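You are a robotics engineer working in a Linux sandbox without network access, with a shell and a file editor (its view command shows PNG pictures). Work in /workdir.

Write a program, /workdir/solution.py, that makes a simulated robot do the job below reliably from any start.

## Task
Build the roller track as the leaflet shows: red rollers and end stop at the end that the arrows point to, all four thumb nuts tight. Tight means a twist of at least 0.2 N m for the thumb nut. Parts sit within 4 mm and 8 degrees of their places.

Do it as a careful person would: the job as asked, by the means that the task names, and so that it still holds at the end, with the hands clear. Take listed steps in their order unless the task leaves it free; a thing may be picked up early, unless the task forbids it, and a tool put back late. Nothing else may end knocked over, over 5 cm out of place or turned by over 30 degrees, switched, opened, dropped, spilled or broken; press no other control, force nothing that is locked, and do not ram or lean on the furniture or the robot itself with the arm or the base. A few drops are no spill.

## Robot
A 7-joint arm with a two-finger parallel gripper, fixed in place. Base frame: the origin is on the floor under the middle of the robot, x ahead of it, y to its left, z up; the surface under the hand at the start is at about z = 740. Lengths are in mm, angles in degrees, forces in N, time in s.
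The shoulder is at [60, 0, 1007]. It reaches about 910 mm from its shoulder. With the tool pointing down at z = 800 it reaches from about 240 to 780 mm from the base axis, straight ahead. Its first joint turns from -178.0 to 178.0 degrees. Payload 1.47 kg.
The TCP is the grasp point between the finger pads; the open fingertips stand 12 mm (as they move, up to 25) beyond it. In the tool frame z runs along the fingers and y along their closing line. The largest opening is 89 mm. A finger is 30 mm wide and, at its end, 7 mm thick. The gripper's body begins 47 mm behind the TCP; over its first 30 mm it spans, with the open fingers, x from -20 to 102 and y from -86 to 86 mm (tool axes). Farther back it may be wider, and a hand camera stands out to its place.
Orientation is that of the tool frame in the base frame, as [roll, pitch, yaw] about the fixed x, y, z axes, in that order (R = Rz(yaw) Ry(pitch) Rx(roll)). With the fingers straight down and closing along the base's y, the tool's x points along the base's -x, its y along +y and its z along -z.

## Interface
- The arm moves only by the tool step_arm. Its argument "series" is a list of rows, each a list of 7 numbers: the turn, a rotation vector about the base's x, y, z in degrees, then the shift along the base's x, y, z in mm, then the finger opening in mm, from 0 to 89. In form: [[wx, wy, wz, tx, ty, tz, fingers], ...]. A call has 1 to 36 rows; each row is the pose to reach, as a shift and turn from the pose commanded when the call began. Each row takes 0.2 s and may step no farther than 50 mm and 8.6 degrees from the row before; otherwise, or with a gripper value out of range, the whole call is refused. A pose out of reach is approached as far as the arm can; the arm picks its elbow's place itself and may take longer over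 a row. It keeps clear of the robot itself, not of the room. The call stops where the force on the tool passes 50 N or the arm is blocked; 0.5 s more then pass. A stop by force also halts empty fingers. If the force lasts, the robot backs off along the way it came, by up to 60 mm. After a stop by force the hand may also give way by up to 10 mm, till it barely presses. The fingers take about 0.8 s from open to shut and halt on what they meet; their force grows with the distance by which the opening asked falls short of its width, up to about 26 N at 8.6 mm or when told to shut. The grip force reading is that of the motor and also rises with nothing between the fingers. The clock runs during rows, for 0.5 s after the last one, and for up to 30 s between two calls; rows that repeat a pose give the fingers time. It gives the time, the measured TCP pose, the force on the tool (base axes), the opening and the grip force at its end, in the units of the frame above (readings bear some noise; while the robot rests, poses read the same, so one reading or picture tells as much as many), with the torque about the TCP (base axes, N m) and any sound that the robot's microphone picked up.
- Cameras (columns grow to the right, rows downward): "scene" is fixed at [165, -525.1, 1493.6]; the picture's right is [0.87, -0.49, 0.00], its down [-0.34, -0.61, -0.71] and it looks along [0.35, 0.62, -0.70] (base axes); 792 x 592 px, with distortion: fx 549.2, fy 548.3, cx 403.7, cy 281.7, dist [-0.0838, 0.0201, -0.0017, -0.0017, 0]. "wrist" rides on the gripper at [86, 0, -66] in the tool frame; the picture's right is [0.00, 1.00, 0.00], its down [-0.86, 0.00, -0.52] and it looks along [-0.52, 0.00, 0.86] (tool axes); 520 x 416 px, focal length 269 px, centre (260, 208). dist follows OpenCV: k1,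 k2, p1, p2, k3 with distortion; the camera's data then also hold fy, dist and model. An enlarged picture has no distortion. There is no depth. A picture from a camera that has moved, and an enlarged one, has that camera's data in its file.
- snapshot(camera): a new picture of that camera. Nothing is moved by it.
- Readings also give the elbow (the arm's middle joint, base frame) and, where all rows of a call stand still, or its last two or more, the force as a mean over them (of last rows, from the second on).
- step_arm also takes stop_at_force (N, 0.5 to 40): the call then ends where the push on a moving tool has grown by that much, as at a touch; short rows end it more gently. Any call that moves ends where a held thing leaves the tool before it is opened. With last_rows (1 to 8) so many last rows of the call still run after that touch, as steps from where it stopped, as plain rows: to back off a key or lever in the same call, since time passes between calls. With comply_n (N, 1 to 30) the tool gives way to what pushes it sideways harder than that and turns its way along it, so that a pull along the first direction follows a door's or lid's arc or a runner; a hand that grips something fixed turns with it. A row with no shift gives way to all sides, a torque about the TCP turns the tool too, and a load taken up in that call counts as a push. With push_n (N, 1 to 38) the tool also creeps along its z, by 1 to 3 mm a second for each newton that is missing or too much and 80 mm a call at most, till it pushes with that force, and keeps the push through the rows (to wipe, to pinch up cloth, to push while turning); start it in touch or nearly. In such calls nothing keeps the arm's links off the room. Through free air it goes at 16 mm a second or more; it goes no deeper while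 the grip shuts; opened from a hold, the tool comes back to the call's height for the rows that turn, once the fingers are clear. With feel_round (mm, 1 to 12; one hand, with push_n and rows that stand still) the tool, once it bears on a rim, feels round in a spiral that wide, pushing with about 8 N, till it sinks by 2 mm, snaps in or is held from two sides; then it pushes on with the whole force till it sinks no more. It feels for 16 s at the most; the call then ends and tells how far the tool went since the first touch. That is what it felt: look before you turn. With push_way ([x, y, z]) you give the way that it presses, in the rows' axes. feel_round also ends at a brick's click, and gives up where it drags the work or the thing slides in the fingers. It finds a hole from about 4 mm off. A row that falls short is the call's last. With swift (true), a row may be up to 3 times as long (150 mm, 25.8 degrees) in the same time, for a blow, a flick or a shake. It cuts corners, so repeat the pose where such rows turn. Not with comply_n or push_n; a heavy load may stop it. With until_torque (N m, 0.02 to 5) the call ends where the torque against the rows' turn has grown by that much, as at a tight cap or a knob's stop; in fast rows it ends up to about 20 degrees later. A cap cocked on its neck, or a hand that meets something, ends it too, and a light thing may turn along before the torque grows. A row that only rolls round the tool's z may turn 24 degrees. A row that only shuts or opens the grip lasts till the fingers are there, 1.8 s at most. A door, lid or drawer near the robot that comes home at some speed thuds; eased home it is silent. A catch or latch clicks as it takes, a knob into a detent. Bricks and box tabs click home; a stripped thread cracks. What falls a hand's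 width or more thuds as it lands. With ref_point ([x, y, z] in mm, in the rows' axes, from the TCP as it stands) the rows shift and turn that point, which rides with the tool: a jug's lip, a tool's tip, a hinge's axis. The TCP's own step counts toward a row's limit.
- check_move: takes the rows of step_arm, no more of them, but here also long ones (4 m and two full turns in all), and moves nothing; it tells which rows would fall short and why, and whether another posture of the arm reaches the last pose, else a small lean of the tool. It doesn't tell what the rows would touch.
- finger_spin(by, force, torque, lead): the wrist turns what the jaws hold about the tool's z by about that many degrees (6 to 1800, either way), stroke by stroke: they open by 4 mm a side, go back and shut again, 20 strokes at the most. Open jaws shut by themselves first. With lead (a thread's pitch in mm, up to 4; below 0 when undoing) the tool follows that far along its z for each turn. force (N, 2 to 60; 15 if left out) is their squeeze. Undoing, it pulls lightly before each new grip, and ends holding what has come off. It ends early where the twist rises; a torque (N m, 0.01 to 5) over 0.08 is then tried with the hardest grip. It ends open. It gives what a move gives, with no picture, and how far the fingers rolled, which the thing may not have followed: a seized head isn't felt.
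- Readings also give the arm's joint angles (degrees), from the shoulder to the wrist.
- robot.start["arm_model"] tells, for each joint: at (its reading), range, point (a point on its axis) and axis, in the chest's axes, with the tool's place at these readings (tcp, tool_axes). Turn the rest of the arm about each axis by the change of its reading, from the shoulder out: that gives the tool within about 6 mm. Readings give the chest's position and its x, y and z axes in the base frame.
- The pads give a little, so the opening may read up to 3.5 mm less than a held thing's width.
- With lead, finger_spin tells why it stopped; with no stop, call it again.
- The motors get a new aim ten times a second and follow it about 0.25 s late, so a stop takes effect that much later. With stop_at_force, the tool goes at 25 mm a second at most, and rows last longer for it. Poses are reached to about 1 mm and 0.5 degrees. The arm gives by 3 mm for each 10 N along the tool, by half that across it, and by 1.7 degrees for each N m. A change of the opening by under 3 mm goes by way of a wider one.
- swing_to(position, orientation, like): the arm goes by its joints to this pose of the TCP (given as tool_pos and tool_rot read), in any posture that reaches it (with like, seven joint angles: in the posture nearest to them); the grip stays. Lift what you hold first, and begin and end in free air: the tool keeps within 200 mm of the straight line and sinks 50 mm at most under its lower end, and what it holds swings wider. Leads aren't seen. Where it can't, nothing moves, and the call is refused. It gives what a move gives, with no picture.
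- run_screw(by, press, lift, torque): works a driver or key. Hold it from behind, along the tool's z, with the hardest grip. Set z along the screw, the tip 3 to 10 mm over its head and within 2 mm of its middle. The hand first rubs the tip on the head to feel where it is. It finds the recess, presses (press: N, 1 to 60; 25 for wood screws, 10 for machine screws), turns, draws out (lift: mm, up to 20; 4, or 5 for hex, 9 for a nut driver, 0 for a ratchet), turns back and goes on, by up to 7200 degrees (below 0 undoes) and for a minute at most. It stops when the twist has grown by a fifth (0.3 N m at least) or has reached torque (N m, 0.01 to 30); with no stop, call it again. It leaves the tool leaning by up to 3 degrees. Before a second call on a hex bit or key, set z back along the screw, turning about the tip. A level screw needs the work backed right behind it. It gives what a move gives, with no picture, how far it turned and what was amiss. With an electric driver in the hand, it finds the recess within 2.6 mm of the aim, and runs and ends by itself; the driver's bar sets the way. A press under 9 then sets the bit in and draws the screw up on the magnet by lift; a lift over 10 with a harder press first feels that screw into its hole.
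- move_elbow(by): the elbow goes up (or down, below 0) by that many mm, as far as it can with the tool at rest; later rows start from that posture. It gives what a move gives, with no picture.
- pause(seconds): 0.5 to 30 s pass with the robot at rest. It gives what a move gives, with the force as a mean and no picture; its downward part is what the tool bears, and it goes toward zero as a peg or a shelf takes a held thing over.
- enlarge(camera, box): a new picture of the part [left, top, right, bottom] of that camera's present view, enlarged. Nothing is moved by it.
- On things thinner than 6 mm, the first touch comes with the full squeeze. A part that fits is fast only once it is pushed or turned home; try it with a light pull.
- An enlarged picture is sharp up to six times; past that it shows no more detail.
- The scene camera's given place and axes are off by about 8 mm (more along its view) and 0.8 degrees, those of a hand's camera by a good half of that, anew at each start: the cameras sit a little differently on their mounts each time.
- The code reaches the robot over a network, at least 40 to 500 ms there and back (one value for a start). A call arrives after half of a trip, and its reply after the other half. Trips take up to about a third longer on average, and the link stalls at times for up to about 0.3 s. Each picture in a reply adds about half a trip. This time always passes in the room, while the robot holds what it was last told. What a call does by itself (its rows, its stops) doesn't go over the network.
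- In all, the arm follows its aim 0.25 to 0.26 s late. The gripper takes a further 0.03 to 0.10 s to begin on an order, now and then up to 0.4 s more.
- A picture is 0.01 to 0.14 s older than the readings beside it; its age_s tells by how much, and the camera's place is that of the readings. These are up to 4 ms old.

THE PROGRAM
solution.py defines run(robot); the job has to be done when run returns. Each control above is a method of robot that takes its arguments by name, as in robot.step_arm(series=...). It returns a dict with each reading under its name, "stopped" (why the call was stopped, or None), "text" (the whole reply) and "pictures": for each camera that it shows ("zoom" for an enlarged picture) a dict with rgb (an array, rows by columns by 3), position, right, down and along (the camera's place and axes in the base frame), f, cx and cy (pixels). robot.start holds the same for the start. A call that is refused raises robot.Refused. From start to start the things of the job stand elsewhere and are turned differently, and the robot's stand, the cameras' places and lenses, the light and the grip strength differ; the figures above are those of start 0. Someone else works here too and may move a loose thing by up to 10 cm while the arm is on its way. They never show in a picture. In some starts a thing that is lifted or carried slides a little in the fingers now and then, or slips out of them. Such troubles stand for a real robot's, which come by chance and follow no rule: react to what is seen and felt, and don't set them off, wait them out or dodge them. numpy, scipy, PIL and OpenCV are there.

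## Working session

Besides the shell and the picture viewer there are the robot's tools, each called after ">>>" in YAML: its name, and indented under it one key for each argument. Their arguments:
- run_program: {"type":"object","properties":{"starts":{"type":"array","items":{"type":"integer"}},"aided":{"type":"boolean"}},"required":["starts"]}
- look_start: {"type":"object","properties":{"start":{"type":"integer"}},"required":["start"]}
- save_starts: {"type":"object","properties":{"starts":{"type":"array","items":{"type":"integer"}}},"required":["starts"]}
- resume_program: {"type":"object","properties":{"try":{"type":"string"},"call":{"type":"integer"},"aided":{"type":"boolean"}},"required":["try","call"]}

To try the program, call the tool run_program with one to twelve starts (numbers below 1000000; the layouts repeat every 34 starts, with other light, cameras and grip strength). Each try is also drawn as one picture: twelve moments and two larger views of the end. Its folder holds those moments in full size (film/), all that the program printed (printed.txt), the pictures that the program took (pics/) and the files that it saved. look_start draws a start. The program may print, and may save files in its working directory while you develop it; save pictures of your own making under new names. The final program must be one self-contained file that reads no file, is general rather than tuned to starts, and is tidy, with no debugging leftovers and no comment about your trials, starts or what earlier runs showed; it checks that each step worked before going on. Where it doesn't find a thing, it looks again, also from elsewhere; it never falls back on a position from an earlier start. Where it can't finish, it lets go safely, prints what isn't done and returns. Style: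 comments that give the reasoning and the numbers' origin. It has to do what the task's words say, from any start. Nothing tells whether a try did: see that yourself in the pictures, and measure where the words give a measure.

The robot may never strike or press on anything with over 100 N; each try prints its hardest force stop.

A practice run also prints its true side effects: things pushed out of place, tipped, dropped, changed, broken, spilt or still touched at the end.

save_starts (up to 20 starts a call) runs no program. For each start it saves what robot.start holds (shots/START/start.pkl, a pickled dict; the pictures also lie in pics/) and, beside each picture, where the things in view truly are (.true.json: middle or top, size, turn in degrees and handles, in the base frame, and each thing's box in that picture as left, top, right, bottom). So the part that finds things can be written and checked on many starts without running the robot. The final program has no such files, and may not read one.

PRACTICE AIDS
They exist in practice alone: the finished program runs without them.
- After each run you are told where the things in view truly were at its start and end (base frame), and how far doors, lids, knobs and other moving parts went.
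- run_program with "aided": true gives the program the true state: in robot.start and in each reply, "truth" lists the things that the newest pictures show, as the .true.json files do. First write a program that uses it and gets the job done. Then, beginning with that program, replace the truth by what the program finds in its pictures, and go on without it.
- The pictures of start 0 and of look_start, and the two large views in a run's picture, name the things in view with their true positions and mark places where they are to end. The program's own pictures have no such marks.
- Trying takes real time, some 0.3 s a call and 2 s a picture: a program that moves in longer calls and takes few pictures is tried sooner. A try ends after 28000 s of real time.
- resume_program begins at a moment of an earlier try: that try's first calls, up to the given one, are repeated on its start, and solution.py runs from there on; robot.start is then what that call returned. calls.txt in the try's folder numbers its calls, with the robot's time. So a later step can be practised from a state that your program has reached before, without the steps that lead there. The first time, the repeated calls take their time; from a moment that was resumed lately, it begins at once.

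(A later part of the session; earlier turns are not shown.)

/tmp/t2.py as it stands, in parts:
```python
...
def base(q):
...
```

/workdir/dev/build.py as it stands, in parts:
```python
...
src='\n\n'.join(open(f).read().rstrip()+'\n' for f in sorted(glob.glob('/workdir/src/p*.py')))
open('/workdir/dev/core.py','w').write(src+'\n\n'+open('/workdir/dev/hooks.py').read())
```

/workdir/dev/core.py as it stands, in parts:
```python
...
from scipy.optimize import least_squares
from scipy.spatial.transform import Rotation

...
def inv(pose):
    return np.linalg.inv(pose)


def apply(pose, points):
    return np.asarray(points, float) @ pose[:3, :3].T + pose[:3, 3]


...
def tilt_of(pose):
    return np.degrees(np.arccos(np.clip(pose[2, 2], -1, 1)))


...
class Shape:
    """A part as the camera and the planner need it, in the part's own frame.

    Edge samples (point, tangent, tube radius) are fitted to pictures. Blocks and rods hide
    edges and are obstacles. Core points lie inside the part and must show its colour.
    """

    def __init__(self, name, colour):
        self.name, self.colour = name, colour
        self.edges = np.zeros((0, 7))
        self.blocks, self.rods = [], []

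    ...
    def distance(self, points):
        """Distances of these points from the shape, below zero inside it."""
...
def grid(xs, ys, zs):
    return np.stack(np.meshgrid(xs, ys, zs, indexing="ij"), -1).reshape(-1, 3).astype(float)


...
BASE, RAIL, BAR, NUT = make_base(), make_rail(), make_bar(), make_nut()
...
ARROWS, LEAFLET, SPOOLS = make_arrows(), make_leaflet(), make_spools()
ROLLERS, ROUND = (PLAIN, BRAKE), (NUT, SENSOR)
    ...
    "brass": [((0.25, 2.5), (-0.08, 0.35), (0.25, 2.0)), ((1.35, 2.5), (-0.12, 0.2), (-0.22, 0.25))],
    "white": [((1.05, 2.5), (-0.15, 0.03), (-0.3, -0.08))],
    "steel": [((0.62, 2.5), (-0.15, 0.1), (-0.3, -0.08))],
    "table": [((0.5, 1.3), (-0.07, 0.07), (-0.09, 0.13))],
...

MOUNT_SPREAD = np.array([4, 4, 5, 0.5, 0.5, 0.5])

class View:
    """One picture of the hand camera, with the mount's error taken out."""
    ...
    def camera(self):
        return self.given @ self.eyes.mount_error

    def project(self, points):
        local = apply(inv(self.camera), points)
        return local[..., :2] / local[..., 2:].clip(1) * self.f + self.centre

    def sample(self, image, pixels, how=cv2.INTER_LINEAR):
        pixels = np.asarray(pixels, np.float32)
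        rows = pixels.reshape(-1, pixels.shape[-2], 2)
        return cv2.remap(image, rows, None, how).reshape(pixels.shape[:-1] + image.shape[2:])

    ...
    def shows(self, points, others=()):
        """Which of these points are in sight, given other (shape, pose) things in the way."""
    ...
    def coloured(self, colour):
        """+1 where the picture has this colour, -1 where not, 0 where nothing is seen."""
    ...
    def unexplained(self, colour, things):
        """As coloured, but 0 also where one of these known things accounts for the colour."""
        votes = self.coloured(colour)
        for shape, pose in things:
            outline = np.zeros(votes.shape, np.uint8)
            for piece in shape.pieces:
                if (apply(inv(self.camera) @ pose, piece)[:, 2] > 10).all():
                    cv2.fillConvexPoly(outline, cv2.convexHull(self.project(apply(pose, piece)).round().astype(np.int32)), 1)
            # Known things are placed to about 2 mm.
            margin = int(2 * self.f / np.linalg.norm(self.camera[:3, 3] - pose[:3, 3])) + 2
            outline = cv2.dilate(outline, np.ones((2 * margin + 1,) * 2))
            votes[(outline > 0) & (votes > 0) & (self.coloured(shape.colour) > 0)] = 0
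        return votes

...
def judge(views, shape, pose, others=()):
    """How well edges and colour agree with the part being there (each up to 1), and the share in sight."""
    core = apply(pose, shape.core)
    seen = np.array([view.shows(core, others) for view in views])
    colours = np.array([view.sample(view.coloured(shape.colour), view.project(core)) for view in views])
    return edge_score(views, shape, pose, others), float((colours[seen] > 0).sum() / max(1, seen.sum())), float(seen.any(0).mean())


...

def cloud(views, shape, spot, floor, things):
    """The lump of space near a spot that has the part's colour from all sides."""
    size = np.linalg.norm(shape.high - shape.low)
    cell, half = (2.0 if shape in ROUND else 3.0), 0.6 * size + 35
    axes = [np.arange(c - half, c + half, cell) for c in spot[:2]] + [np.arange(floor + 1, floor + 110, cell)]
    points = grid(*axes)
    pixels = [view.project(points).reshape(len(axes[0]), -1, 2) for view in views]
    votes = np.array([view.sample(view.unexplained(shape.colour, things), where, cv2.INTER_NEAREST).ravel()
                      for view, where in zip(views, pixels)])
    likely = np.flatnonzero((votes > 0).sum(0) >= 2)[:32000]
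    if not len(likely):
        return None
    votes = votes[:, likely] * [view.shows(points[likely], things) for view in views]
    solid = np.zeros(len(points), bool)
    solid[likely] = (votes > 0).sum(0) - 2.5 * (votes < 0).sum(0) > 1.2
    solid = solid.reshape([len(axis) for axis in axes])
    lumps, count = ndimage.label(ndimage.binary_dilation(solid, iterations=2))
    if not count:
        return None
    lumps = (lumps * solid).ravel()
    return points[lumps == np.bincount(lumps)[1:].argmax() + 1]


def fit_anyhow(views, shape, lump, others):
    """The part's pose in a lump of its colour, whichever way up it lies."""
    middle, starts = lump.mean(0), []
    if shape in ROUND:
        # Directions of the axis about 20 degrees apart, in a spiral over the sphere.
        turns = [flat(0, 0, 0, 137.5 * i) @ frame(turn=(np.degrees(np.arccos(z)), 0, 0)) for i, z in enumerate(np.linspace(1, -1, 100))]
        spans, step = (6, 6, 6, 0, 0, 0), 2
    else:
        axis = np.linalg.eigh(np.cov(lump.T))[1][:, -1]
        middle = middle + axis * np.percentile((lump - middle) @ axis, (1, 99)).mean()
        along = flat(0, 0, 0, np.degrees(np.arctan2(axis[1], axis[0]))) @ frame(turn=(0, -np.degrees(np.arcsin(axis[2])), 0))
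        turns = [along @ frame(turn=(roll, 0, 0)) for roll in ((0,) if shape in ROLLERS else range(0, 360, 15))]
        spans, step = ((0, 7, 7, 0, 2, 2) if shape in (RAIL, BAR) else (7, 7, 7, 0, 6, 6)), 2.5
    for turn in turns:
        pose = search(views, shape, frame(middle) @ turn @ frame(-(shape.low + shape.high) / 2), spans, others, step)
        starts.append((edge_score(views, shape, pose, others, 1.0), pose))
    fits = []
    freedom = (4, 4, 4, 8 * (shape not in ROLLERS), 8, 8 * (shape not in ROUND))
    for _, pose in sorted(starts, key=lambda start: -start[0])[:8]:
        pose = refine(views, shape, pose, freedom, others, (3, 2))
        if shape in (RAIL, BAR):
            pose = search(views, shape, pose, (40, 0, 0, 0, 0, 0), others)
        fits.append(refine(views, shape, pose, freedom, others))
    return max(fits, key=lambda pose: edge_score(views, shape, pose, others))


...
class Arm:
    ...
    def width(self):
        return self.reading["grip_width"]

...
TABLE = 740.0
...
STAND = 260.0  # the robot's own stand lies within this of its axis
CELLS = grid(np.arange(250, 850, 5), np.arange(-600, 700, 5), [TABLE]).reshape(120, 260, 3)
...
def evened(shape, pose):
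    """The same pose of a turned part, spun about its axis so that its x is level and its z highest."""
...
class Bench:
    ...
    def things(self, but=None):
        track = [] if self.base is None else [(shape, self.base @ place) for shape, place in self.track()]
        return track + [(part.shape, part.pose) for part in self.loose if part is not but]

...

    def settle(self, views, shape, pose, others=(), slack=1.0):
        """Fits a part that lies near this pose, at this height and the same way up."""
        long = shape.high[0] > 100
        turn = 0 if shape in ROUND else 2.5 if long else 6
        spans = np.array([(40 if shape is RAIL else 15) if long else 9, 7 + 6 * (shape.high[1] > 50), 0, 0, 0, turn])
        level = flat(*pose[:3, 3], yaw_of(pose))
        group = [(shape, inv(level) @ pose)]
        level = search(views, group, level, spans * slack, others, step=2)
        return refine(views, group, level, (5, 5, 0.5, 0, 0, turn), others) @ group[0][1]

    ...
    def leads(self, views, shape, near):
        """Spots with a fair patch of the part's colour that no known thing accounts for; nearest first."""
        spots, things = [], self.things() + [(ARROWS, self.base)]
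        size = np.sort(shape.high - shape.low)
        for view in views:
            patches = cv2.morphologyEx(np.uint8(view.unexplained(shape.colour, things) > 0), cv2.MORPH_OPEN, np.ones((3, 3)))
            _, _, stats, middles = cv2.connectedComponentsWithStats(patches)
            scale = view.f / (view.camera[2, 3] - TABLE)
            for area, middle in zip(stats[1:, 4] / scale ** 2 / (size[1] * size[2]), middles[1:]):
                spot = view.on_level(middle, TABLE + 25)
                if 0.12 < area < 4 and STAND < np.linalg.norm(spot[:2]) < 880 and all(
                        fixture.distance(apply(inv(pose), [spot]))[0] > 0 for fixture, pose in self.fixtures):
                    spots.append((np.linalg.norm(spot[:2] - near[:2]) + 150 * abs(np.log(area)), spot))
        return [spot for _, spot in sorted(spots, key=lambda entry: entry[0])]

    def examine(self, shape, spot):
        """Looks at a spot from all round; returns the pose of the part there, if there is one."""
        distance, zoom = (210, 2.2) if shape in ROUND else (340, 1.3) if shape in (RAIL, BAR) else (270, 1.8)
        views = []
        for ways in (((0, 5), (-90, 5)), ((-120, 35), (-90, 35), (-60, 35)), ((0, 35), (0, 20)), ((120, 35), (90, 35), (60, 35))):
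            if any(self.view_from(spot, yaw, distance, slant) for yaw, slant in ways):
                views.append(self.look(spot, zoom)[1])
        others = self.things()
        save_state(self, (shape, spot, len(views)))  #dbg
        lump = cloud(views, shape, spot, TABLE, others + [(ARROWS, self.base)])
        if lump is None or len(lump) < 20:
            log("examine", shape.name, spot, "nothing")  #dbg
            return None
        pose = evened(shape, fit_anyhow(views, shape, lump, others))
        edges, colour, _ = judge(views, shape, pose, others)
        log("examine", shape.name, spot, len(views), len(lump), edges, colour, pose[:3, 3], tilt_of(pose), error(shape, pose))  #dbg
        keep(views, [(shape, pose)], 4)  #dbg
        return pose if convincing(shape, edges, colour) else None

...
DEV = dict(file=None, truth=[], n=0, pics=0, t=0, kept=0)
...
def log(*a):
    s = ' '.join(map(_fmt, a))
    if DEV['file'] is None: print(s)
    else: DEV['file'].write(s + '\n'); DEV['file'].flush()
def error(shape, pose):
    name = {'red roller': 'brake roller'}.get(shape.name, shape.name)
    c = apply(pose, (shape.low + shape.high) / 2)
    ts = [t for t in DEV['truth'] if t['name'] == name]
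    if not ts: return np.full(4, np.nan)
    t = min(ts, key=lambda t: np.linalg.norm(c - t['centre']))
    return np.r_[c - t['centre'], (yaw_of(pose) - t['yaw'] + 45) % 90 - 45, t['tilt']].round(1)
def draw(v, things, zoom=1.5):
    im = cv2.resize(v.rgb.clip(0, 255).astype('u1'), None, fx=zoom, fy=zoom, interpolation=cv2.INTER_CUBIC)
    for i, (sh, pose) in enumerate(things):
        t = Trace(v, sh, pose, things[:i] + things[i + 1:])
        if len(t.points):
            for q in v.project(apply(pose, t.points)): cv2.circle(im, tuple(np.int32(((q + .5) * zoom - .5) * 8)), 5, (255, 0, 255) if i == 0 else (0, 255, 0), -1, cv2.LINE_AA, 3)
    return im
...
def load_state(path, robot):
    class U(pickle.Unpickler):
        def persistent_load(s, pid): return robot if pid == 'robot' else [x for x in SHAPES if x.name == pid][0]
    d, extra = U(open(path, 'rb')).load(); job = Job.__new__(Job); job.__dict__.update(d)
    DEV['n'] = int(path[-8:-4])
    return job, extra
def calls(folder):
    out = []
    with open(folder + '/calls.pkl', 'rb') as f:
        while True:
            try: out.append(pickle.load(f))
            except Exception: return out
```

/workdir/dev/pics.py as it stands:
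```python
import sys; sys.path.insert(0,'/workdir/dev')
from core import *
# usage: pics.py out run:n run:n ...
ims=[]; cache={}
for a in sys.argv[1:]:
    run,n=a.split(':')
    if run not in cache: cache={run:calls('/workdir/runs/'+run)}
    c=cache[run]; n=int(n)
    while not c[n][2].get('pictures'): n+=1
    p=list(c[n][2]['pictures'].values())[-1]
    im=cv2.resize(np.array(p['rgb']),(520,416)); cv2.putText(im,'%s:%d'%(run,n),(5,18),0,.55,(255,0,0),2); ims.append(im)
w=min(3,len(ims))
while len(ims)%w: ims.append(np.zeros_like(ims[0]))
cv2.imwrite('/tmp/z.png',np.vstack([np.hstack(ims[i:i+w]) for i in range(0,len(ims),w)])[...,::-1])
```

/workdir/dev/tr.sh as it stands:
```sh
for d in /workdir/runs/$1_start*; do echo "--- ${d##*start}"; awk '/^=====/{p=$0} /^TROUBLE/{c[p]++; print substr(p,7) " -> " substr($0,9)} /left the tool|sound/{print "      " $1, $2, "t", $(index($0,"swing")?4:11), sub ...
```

```bash
cd /workdir && grep -E '^(=====|DROP|TROUBLE|examine|leads|pinch|set down|survey)' runs/019_start3/dev.log | sed 's/  */ /g' | cut -c1-170; grep -c . runs/019_start3/dev.log; tail -4 runs/019_start3/dev.log | cut -c1-200
```

```text
===== 0 end stop 21
TROUBLE no grasp on the end stop
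survey base [-0.21 0.14 0.03] 0.09 0.47 [-0.5 0. -0.3 -0.4 0. ]
===== 0 sensor bridge 30
DROP sensor bridge 40
survey base [-0.26 0.19 0.02] 0.14 0.47 [-0.6 -0. -0.3 -0.4 0. ]
leads sensor bridge [[494.0, 26.0], [495.0, 27.0], [497.0, 6.0], [352.0, 72.0], [350.0, 9.0], [289.0, 71.0]]
examine sensor bridge [493.68 25.94 765. ] 4 1839 0.16 0.35 [363.67 57.13 790.87] 64.43 [-107.3 40.2 47.6 12.5 90. ]
leads sensor bridge [[352.0, 72.0], [350.0, 9.0], [289.0, 71.0], [337.0, -34.0], [365.0, 364.0], [847.0, -8.0]]
examine sensor bridge [352.27 71.86 765. ] 4 6191 0.19 0.50 [250.92 134.12 801.52] 82.27 [-215.5 106.9 50.9 -1. 90. ]
leads sensor bridge [[350.0, 9.0], [289.0, 71.0], [337.0, -34.0], [365.0, 364.0], [847.0, -8.0], [652.0, -410.0]]
examine sensor bridge [350.03 9.23 765. ] 4 2502 0.15 0.63 [253.73 78.09 741.38] 50.17 [-219.5 58.2 3.3 19.4 90. ]
leads sensor bridge [[289.0, 71.0], [337.0, -34.0], [365.0, 364.0], [847.0, -8.0], [652.0, -410.0], [674.0, -400.0]]
examine sensor bridge [289.45 71.19 765. ] 4 559 0.25 0.46 [209.74 153.95 749.09] 78.57 [-256.9 126.8 0. 5.1 90. ]
===== 0 tray sensor 99
DROP tray sensor 109
survey base [-0.33 0.4 -0.12] 0.09 0.49 [-0.8 -0.1 -0.4 -0.4 0. ]
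leads sensor bridge [[352.0, 70.0], [494.0, 24.0], [495.0, 24.0], [496.0, 24.0], [357.0, -3.0], [368.0, 361.0]]
examine sensor bridge [351.54 69.71 765. ] 4 4469 0.18 0.48 [255.54 133.74 756.88] 77.76 [-211.2 109.4 8.1 22.3 90. ]
leads sensor bridge [[494.0, 24.0], [495.0, 24.0], [496.0, 24.0], [357.0, -3.0], [368.0, 361.0], [291.0, 71.0]]
examine sensor bridge [494.22 24.2 765. ] 4 1920 0.18 0.27 [361.73 65.56 809.32] 112.58 [-106.3 41.4 45.8 34.7 90. ]
leads sensor bridge [[357.0, -3.0], [368.0, 361.0], [291.0, 71.0], [289.0, -37.0], [351.0, -29.0], [282.0, 144.0]]
examine sensor bridge [357.12 -2.62 765. ] 4 3720 0.18 0.86 [287.03 54.85 769.94] 97.89 [-207.6 55.2 12.5 37.3 90. ]
leads sensor bridge [[368.0, 361.0], [291.0, 71.0], [289.0, -37.0], [282.0, 144.0], [840.0, 11.0], [845.0, -8.0]]
examine sensor bridge [367.58 360.88 765. ] 4 5927 0.13 0.80 [266.12 330.61 759.27] 46.75 [-207.1 303. 22.3 15.8 90. ]
leads tray sensor [[543.0, 1.0], [544.0, -18.0], [544.0, -9.0], [542.0, -426.0], [545.0, -445.0], [519.0, -645.0]]
examine tray sensor [542.89 0.75 765. ] 4 1030 0.71 1.00 [524.59 -6.75 751.73] 90.57 [ 0.2 0.3 -0.4 0.3 90. ]
===== 1 tray sensor 180
pinch -1.79 24 34 roll 6 -> [0] lean 20.57 [ 0. 19.64 22.89]
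set down 27.88 23.50
leads tray sensor [[505.0, 60.0]]
examine tray sensor [505. 60. 750.8] 4 1229 0.79 0.92 [504.4 59.98 767.77] 0.26 [ -0.6 0.9 -0.5 -26.8 0. ]
===== 0 thumb nut 205
DROP thumb nut 215
survey base [-0.41 0.71 -0.08] 0.05 0.48 [-1.1 -0.3 -0.4 -0.5 0. ]
leads sensor bridge [[353.0, 69.0], [369.0, 363.0], [289.0, 66.0], [349.0, 8.0], [281.0, 146.0], [493.0, -8.0]]
examine sensor bridge [353.34 69.36 765. ] 4 4950 0.10 0.50 [300.64 144.73 761.75] 69.30 [-213.6 119.7 16.5 -12.7 90. ]
leads sensor bridge [[369.0, 363.0], [289.0, 66.0], [349.0, 8.0], [281.0, 146.0], [493.0, -8.0], [490.0, -13.0]]
examine sensor bridge [369.5 362.9 765. ] 4 5189 0.10 0.61 [268.83 336.45 770.49] 80.33 [-197.7 311.5 20.7 16.8 90. ]
leads sensor bridge [[289.0, 66.0], [349.0, 8.0], [281.0, 146.0], [493.0, -8.0], [490.0, -13.0], [338.0, -36.0]]
examine sensor bridge [289.18 66.21 765. ] 4 236 0.23 0.00 [216.92 110.76 833.03] 70.72 [-297.5 85.8 87.2 26.9 90. ]
leads sensor bridge [[349.0, 8.0], [281.0, 146.0], [493.0, -8.0], [490.0, -13.0], [338.0, -36.0], [493.0, -10.0]]
examine sensor bridge [349.05 8.2 765. ] 4 2379 0.14 0.42 [255.32 78.43 743.03] 49.79 [-217.8 59.8 5.1 29.1 90. ]
leads thumb nut [[380.0, 99.0], [481.0, 74.0], [476.0, -21.0], [505.0, -6.0], [338.0, 165.0], [379.0, 375.0]]
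examine thumb nut [380.44 99.24 765. ] nothing
leads thumb nut [[481.0, 74.0], [476.0, -21.0], [505.0, -6.0], [338.0, 165.0], [379.0, 375.0], [489.0, -14.0]]
examine thumb nut [480.59 73.56 765. ] nothing
leads thumb nut [[476.0, -21.0], [505.0, -6.0], [338.0, 165.0], [379.0, 375.0], [489.0, -14.0], [377.0, -82.0]]
examine thumb nut [476.09 -20.81 765. ] 4 175 0.33 0.60 [471.91 -27.01 763.14] 87.95 [nan nan nan nan]
leads thumb nut [[338.0, 165.0], [379.0, 375.0], [377.0, -82.0], [379.0, 408.0], [336.0, 420.0], [203.0, 241.0]]
examine thumb nut [338.45 164.65 765. ] nothing
===== 0 guide bar 322
453
   #328 step_ [0.0, 0.0, 0.0, 0.0, 0.0, 0.0, 0.0] t 713.20 [588.6, 423.7, 770.4] [-179.9, 0.0, 175.8] F [0.8, 0.2, 0.5] g 17.80 27.80
   #329 step_ [0.0, 0.0, -0.0, 0.0, 0.0, 16.0, 0.0] t 714.70 [588.2, 423.3, 785.9] [-179.9, 0.0, 175.8] F [-0.1, -0.5, 0.6] g 17.80 28.20
travel 150 0 [588.81 422.89 924.52] 175.93
   #330 step_ [0.0, 0.0, -0.0, 0.0, 0.0, 135.1, 0.0] t 718.30 [588.7, 423.4, 919.4] [-179.8, -0.1, 175.8] F [0.4, 0.5, -1.7] g 17.80 28.10
```

```bash
cd /workdir && ls runs/019_start3/fit | tr '\n' ' '; ls runs/019_start3/*.pkl | head -30 | tr '\n' ' '; python3 dev/pics.py 019_start3:46 019_start3:51 019_start3:52 019_start3:55 019_start3:58 019_start3:61
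```

```text
0023.jpg 0032.jpg 0034.jpg 0063.jpg 0075.jpg 0087.jpg 0099.jpg 0101.jpg 0103.jpg 0132.jpg 0144.jpg 0156.jpg 0168.jpg 0180.jpg 0183.jpg 0205.jpg 0207.jpg 0209.jpg 0238.jpg 0250.jpg 0262.jpg 0274.jpg 0310.jpg 0324.jpg 0326.jpg runs/019_start3/calls.pkl runs/019_start3/state_0063.pkl runs/019_start3/state_0075.pkl runs/019_start3/state_0087.pkl runs/019_start3/state_0099.pkl runs/019_start3/state_0132.pkl runs/019_start3/state_0144.pkl runs/019_start3/state_0156.pkl runs/019_start3/state_0168.pkl runs/019_start3/state_0180.pkl runs/019_start3/state_0205.pkl runs/019_start3/state_0238.pkl runs/019_start3/state_0250.pkl runs/019_start3/state_0262.pkl runs/019_start3/state_0274.pkl runs/019_start3/state_0286.pkl runs/019_start3/state_0298.pkl runs/019_start3/state_0310.pkl runs/019_start3/state_0322.pkl 
```

View /tmp/z.png

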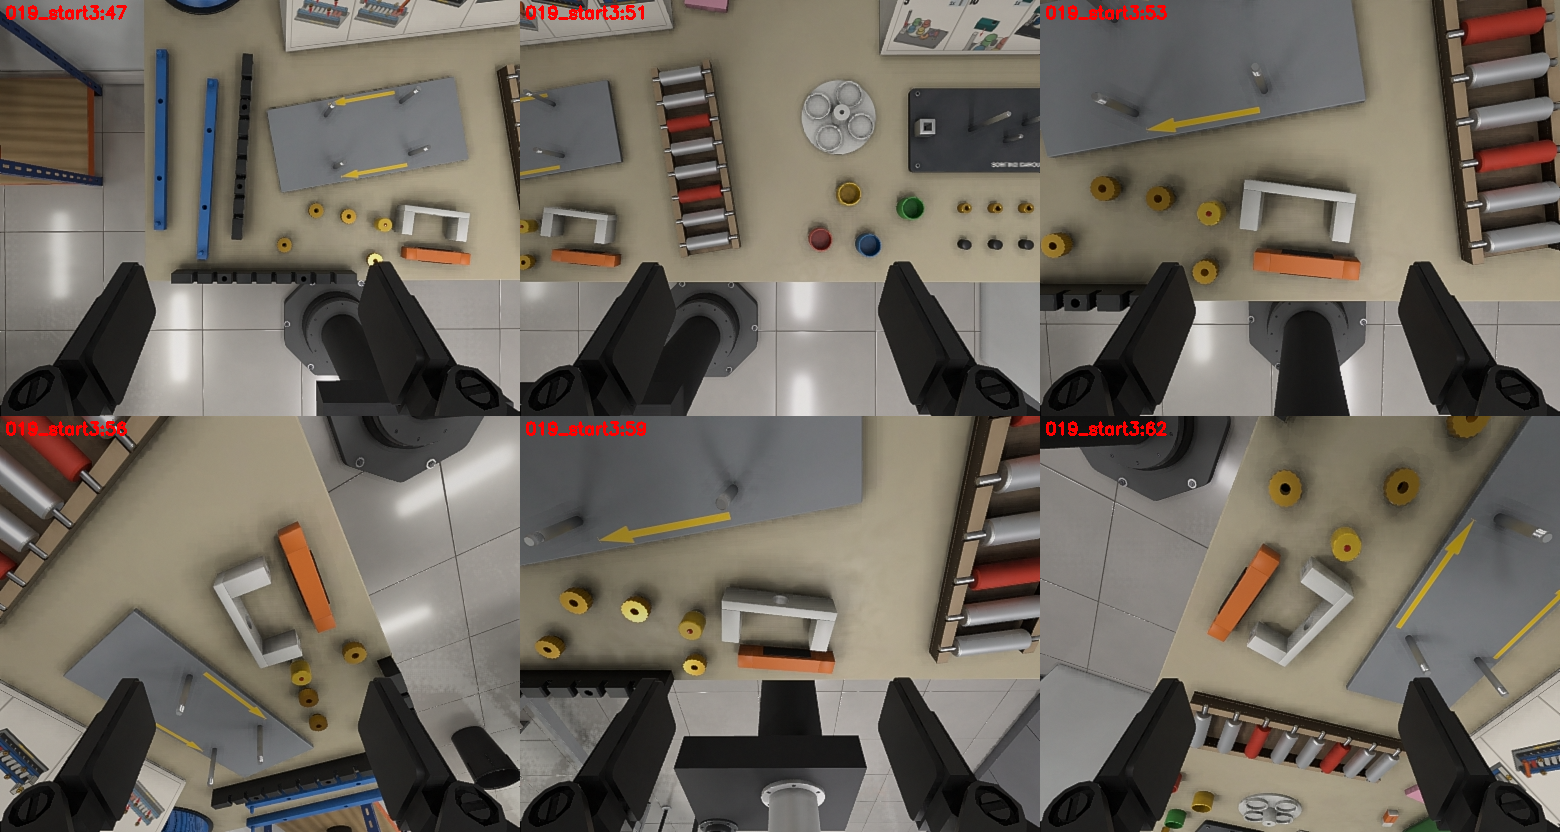

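```bash
cd /workdir && python3 - <<'E'
def sub(f, a, b, n=1):
    s=open(f).read(); assert a in s, (f,a); open(f,'w').write(s.replace(a,b,n))
f='src/p3_vision.py'
sub(f,'''"white": [((1.05, 2.5), (-0.15, 0.03), (-0.3, -0.08))],''','''"white": [((1.05, 2.5), (-0.15, 0.03), (-0.3, -0.08))],
    "pale": [((0.4, 2.5), (-0.15, 0.06), (-0.32, -0.07))],''')
sub(f,'''MOUNT_SPREAD =''','''# A part that lies any way up also shows its shaded faces.
SHADED = {"white": "pale", "steel": "pale", "grey": "pale"}
MOUNT_SPREAD =''')
sub(f,'''        votes = self.coloured(colour)
        for shape, pose in things:''','''        votes = self.coloured(SHADED.get(colour, colour))
        for shape, pose in things:''')
sub(f,'(self.coloured(shape.colour) > 0)] = 0','(self.coloured(SHADED.get(shape.colour, shape.colour)) > 0)] = 0')
s=open(f).read()
a=s.index('def cloud('); b=s.index('def fit_anyhow(')
s=s[:a]+'''def cloud(views, shape, spot, floor, things, allowed):
    """The lump of space near a spot that has the part's colour from all sides."""
    size = np.linalg.norm(shape.high - shape.low)
    cell, half = (2.0 if shape in ROUND else 3.0), 0.6 * size + 35
    axes = [np.arange(c - half, c + half, cell) for c in spot[:2]] + [np.arange(floor + 1, floor + 110, cell)]
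    points = grid(*axes)
    votes = np.array([view.sample(view.unexplained(shape.colour, things), view.project(points), cv2.INTER_NEAREST) for view in views])
    likely = np.flatnonzero(((votes > 0).sum(0) >= 2) & allowed(points))
    votes = votes[:, likely] * [view.shows(points[likely], things) for view in views]
    solid = np.zeros(len(points), bool)
    solid[likely] = (votes > 0).sum(0) - 2.5 * (votes < 0).sum(0) > 1.2
    solid = solid.reshape([len(axis) for axis in axes])
    lumps = (ndimage.label(ndimage.binary_dilation(solid, iterations=2))[0] * solid).ravel()
    # Voxels count the more, the more views agree on them and the nearer they are to the spot.
    weights = np.zeros(len(points))
    weights[likely] = votes.sum(0).clip(0) ** 2 * np.exp(-2 * (np.linalg.norm((points[likely] - spot)[:, :2], axis=1) / half) ** 2)
    return points[lumps == np.bincount(lumps, weights, minlength=2)[1:].argmax() + 1]


'''+s[b:]
s=s.replace('''        pixels = np.asarray(pixels, np.float32)
        rows = pixels.reshape(-1, pixels.shape[-2], 2)
        return cv2.remap(image, rows, None, how).reshape(pixels.shape[:-1] + image.shape[2:])''','''        # OpenCV takes the places as a picture of limited width.
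        count = pixels.size // 2
        rows = np.zeros((count // 512 + 1, 512, 2), np.float32)
        rows.reshape(-1, 2)[:count] = pixels.reshape(-1, 2)
        values = cv2.remap(image, rows, None, how).reshape(-1, *image.shape[2:])
        return values[:count].reshape(pixels.shape[:-1] + image.shape[2:])''')
open(f,'w').write(s)
f='src/p5_bench.py'
sub(f,'''    def settle(self''','''    def over_table(self, points, margin=10):
        """Which points lie over the table top, whose outline is that of the bare cells seen."""
        patches, _ = ndimage.label(ndimage.binary_opening(self.bare, iterations=2))
        top = np.isin(patches, patches[self.bare & (np.linalg.norm(CELLS - self.base[:3, 3], axis=2) < 250)]) & (patches > 0)
        sides = ConvexHull(CELLS[top][:, :2]).equations
        inside = np.ones(len(points), bool)
        for *normal, offset in sides:
            inside &= points[:, :2] @ normal + offset < margin
        return inside

    def settle(self''')
sub(f,'''                if 0.12 < area < 4 and STAND < np.linalg.norm(spot[:2]) < 880 and all(
                        fixture.distance(apply(inv(pose), [spot]))[0] > 0 for fixture, pose in self.fixtures):
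                    spots.append((np.linalg.norm(spot[:2] - near[:2]) + 150 * abs(np.log(area)), spot))
        return [spot for _, spot in sorted(spots, key=lambda entry: entry[0])]''','''                if 0.12 < area < 4 and all(fixture.distance(apply(inv(pose), [spot]))[0] > 0 for fixture, pose in self.fixtures):
                    spots.append((*spot, np.linalg.norm(spot[:2] - near[:2]) + 150 * abs(np.log(area))))
        spots = np.array(sorted(spots, key=lambda spot: spot[3])).reshape(-1, 4)[:, :3]
        return spots[self.over_table(spots)]''')
sub(f,'''others + [(ARROWS, self.base)])
        if lump is None or len(lump) < 20:''','''others + [(ARROWS, self.base)], self.over_table)
        if len(lump) < 20:''')
sub('src/p1_geom.py','from scipy.spatial.transform','from scipy.spatial import ConvexHull\nfrom scipy.spatial.transform')
E
cat > dev/exam.py <<'E'
import sys; sys.path.insert(0,'/workdir/dev')
from core import *
import core, glob
def cases(run, only=None):
    c=calls('/workdir/runs/'+run)
    for f in sorted(glob.glob('/workdir/runs/%s/state_*.pkl'%run)):
        n=int(f[-8:-4])
        if only and n not in only: continue
        job,extra=load_state(f,None)
        if extra is None: continue
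        shape,spot,k=extra[:3]
        idx=[i for i in range(n+1) if c[i][0]=='enlarge'][-k:]
        views=[View(c[i][2]['pictures']['zoom'],88.7,job.eyes) for i in idx]
        DEV['truth']=sum([c[i-1][2].get('truth') or [] for i in idx],[])
        yield n,job,shape,spot,views
def tile(views,things,text,lump=None):
    ims=[]
    for v in views[:4]:
        im=draw(v,things,1.0)
        ims.append(cv2.resize(im,(390,312),interpolation=cv2.INTER_AREA))
    ims+=[ims[0]*0]*(4-len(ims)); im=np.hstack(ims); cv2.putText(im,text,(5,18),0,.55,(255,0,0),2); return im
if __name__=='__main__':
    rows=[]
    for a in sys.argv[1:]:
        run,*ns=a.split(':')
        for n,job,shape,spot,views in cases(run,[int(x) for x in ns]):
            t=time.time(); others=job.things()
            lump=cloud(views,shape,spot,TABLE,others+[(ARROWS,job.base)],job.over_table)
            if len(lump)<20: print(run,n,shape.name,'nothing'); rows.append(tile(views,[],'%s:%d'%(run,n))); continue
            pose=evened(shape,fit_anyhow(views,shape,lump,others))
            log(run,n,shape.name,len(lump),judge(views,shape,pose,others),pose[:3,3],'tilt',tilt_of(pose),error(shape,pose),'%.1fs'%(time.time()-t))
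            rows.append(tile(views,[(shape,pose)],'%s:%d'%(run,n)))
    cv2.imwrite('/tmp/z.png',np.vstack(rows[:5])[...,::-1])
E
python3 dev/build.py; python3 dev/exam.py 019_start3:63:144:180:205:310
```

```text
019_start3 63 sensor bridge 2592 (0.74 0.71 1.00) [465.66  30.44 753.64] tilt 90.05 [-0.7  0.1 -0.4 -0.8 90. ] 11.5s
019_start3 144 sensor bridge 2607 (0.73 0.72 1.00) [465.6   28.11 753.78] tilt 90.13 [-0.8  0.8 -0.3 14.4 90. ] 8.4s
019_start3 205 tray sensor 1229 (0.79 0.92 1.00) [504.4   59.98 767.77] tilt 0.26 [ -0.6   0.9  -0.5 -26.8   0. ] 4.6s
019_start3 310 thumb nut 175 (0.33 0.60 1.00) [471.91 -27.01 763.14] tilt 87.95 [nan nan nan nan] 5.0s
```

View /tmp/z.png

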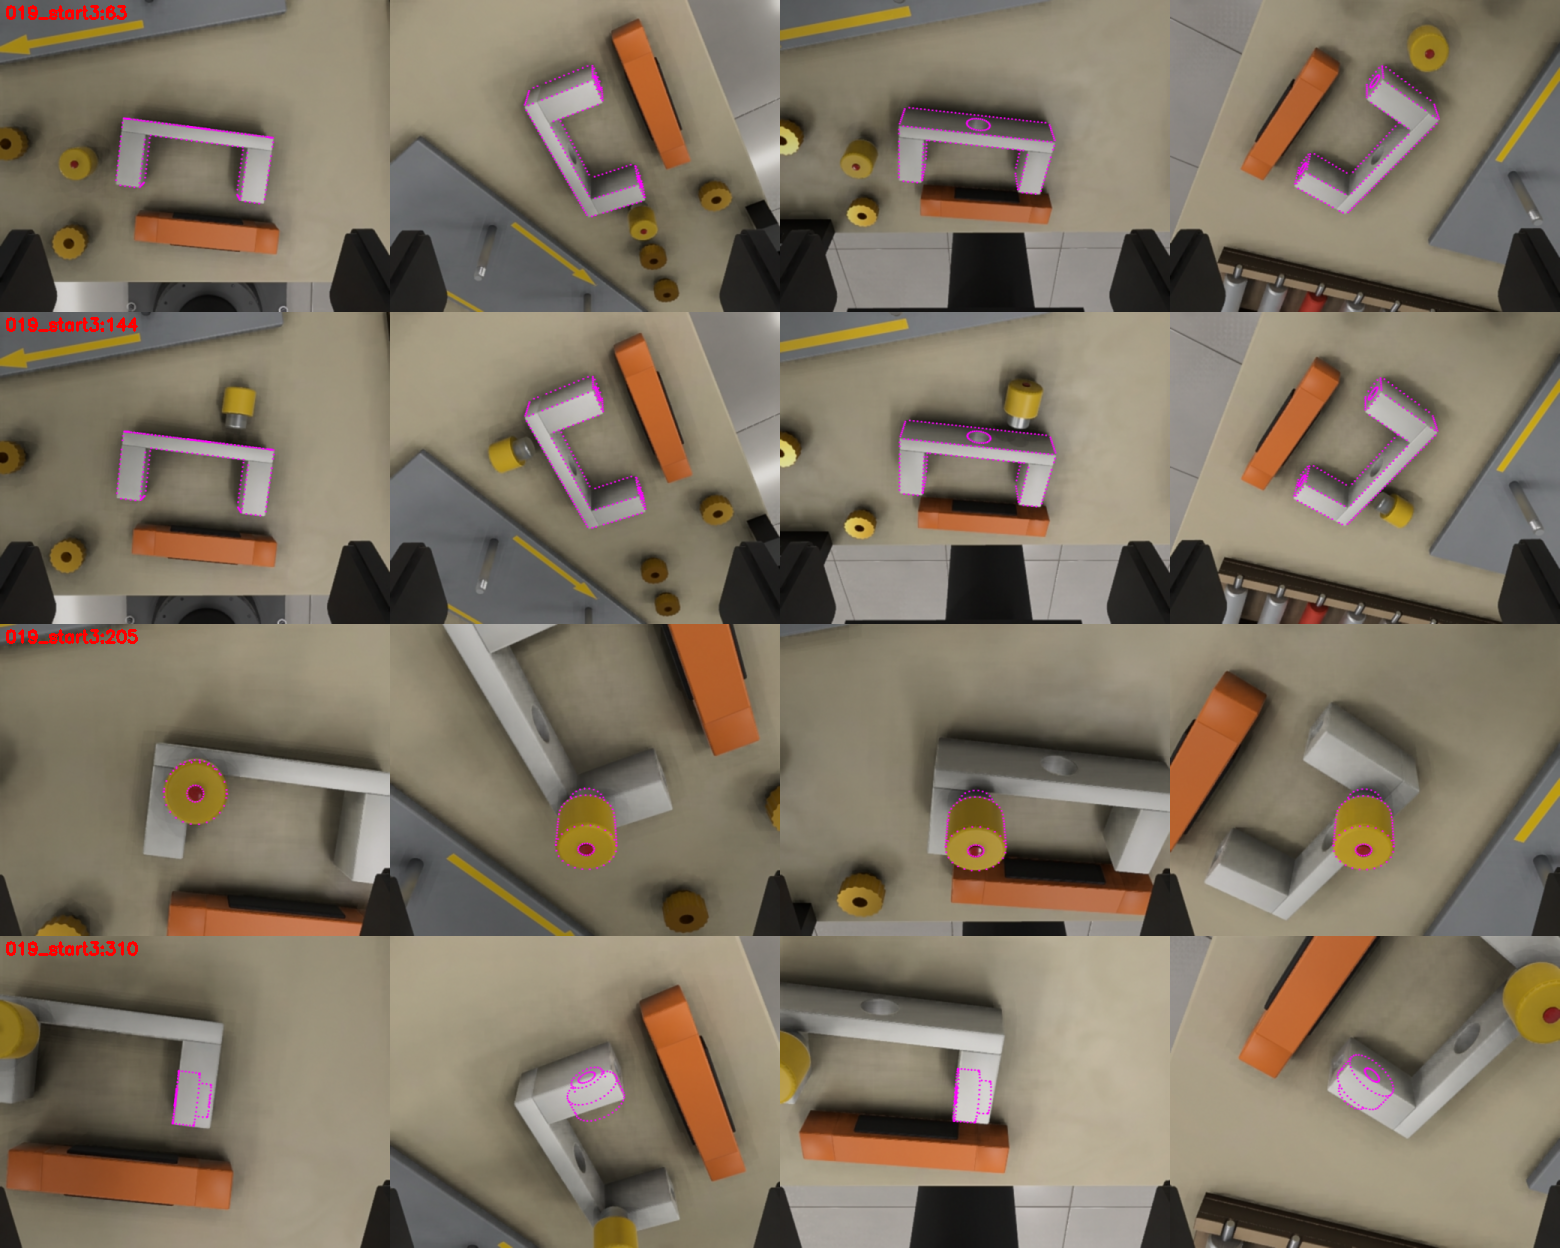

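```bash
cd /workdir && cat > /tmp/t31.py <<'E'
import sys; sys.path.insert(0,'/workdir/dev')
from exam import *
ims=[]
for n,job,shape,spot,views in cases('019_start3',[144,205,310]):
    if n==144:
        others=job.things(); lump=cloud(views,shape,spot,TABLE,others+[(ARROWS,job.base)],job.over_table); P=fit_anyhow(views,shape,lump,others)
    for v in views:
        for side in (-1,1):
            eye=apply(inv(P),v.camera[:3,3])
            if eye[2]<-25:
                xs=np.arange(-14,14,.1); pts=grid(side*47+xs,xs,[0]); px=v.project(apply(P,pts))
                im=v.sample(v.rgb,px,cv2.INTER_CUBIC).reshape(len(xs),len(xs),3)
                if im.mean()>30:
                    im=((im-im.mean())*2.5+128).clip(0,255).astype('u1').copy(); cv2.circle(im,(140,140),50,(255,0,0),1); cv2.putText(im,'%d %d'%(n,np.degrees(np.arcsin(-eye[2]/np.linalg.norm(eye)))),(4,16),0,.5,(255,0,0),1); ims.append(im)
print(len(ims)); ims=ims[:10]; ims+=[ims[0]*0]*(10-len(ims))
cv2.imwrite('/tmp/z.png',np.vstack([np.hstack(ims[:5]),np.hstack(ims[5:])])[...,::-1])
E
python3 /tmp/t31.py
python3 - <<'E'
import sys; sys.path.insert(0,'/workdir/dev')
from core import *
c=calls('/workdir/runs/013_start38')
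ims=[]
for n in (422,424,430):
    im=np.array(c[n][2]['pictures']['wrist']['rgb'])[100:330,130:390]; ims.append(cv2.resize(im,None,fx=2,fy=2,interpolation=cv2.INTER_CUBIC))
z=cv2.imread('/tmp/z.png'); b=np.hstack(ims)[...,::-1]; b=cv2.resize(b,(z.shape[1],int(b.shape[0]*z.shape[1]/b.shape[1])))
cv2.imwrite('/tmp/z.png',np.vstack([z,b]))
E
```

```text
9
```

View /tmp/z.png

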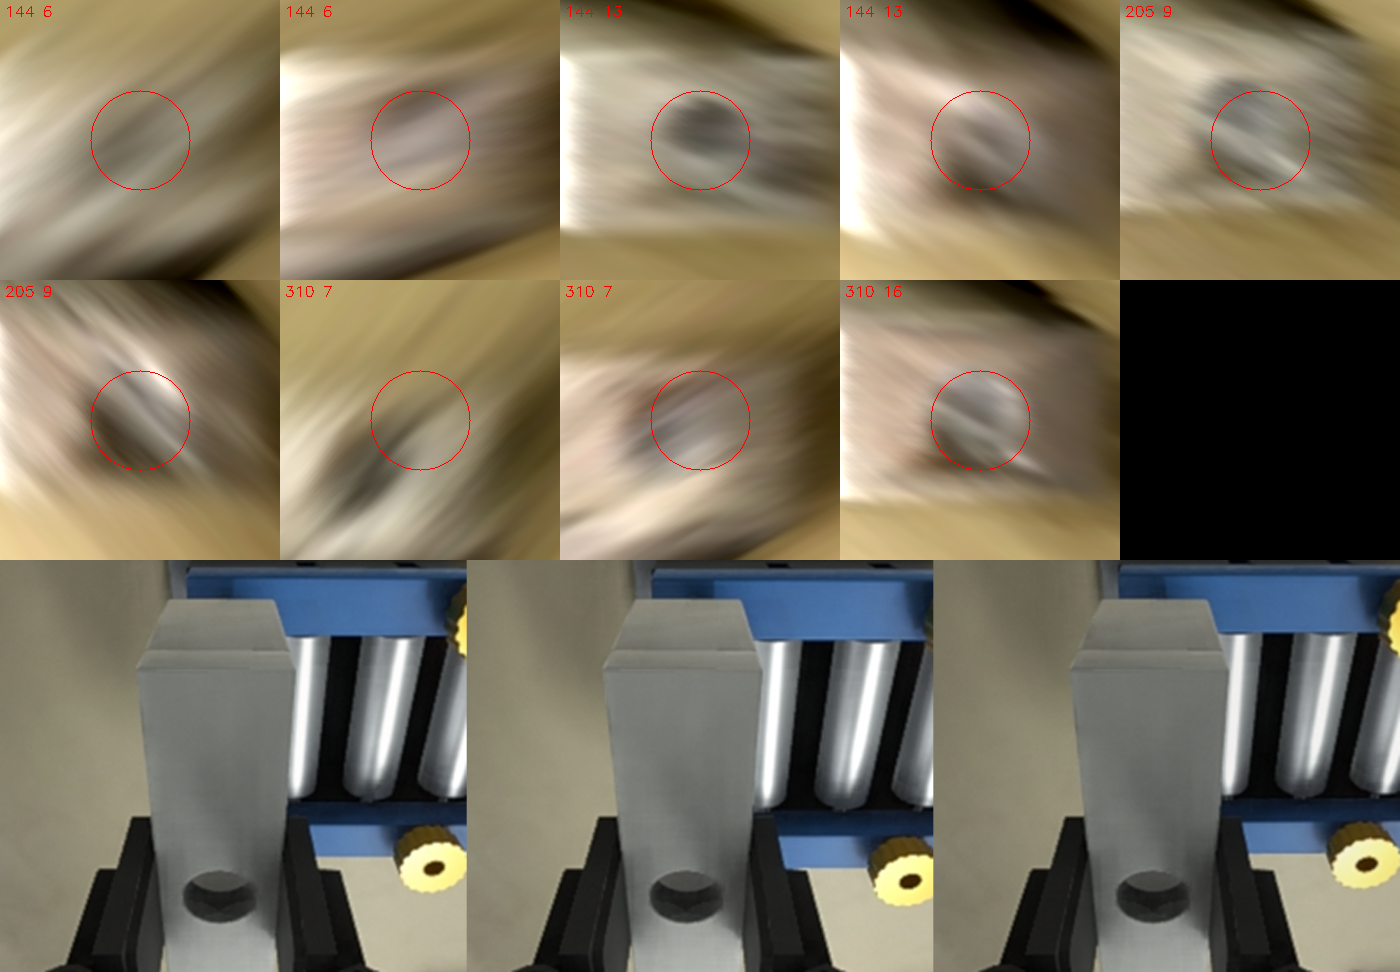

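```bash
cd /workdir && cat > /tmp/t32.py <<'E'
import sys; sys.path.insert(0,'/workdir/dev')
from core import *
import glob,re
for run in sorted(glob.glob('runs/013_start*')):
    L=open(run+'/dev.log').read().split('\n'); I=[l for l in L if l.startswith('inspect guide')]
    if not I: continue
    job,_=load_state(sorted(glob.glob(run+'/state_*.pkl'))[-1],None)
    bars=[p for p in job.mounted if p.shape is BAR]; out=[]; before=[]
    for p,l in zip(bars,I):
        v=[np.array(x.split(),float) for x in re.findall(r'\[([^\]]*)\]',l)]
        out.append([p.seat[1,3]+v[0][1]+x*np.radians(v[1][2]) for x in (-148,148)]+[v[0][0]])
        before.append([apply(p.pose,(x*np.sign(p.pose[0,0]),0,0))[1] for x in (-148,148)])
    out=np.array(out); before=np.array(before)
    print(run[14:],'spacing',np.abs(out[0]-out[1])[:2],'mid now',out.mean(0)[:2],'mid used',before.mean(0),'skew',(out[0]-out[1])[2].round(2))
E
python3 /tmp/t32.py
```

```text
34 spacing [93.84 93.78] mid now [ 0.13 -0.1 ] mid used [1.18 0.36] skew -0.42
37 spacing [93.53 93.33] mid now [0.86 0.13] mid used [-0.43 -0.38] skew -0.44
38 spacing [95.61 93.81] mid now [-0.14 -0.79] mid used [ 0.5  -0.26] skew 0.44
41 spacing [93.79 93.23] mid now [-1.28  0.15] mid used [-0.41 -0.11] skew -0.51
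47 spacing [93.96 93.14] mid now [ 0.56 -0.05] mid used [0.67 0.41] skew -0.3
49 spacing [92.98 94.74] mid now [-0.04  0.32] mid used [-0.54 -0.15] skew -0.36
51 spacing [93.89 91.77] mid now [-0.21 -0.54] mid used [0.69 0.13] skew -0.34
52 spacing [92.63 93.41] mid now [-0.14 -0.06] mid used [0.71 0.81] skew 0.13
```

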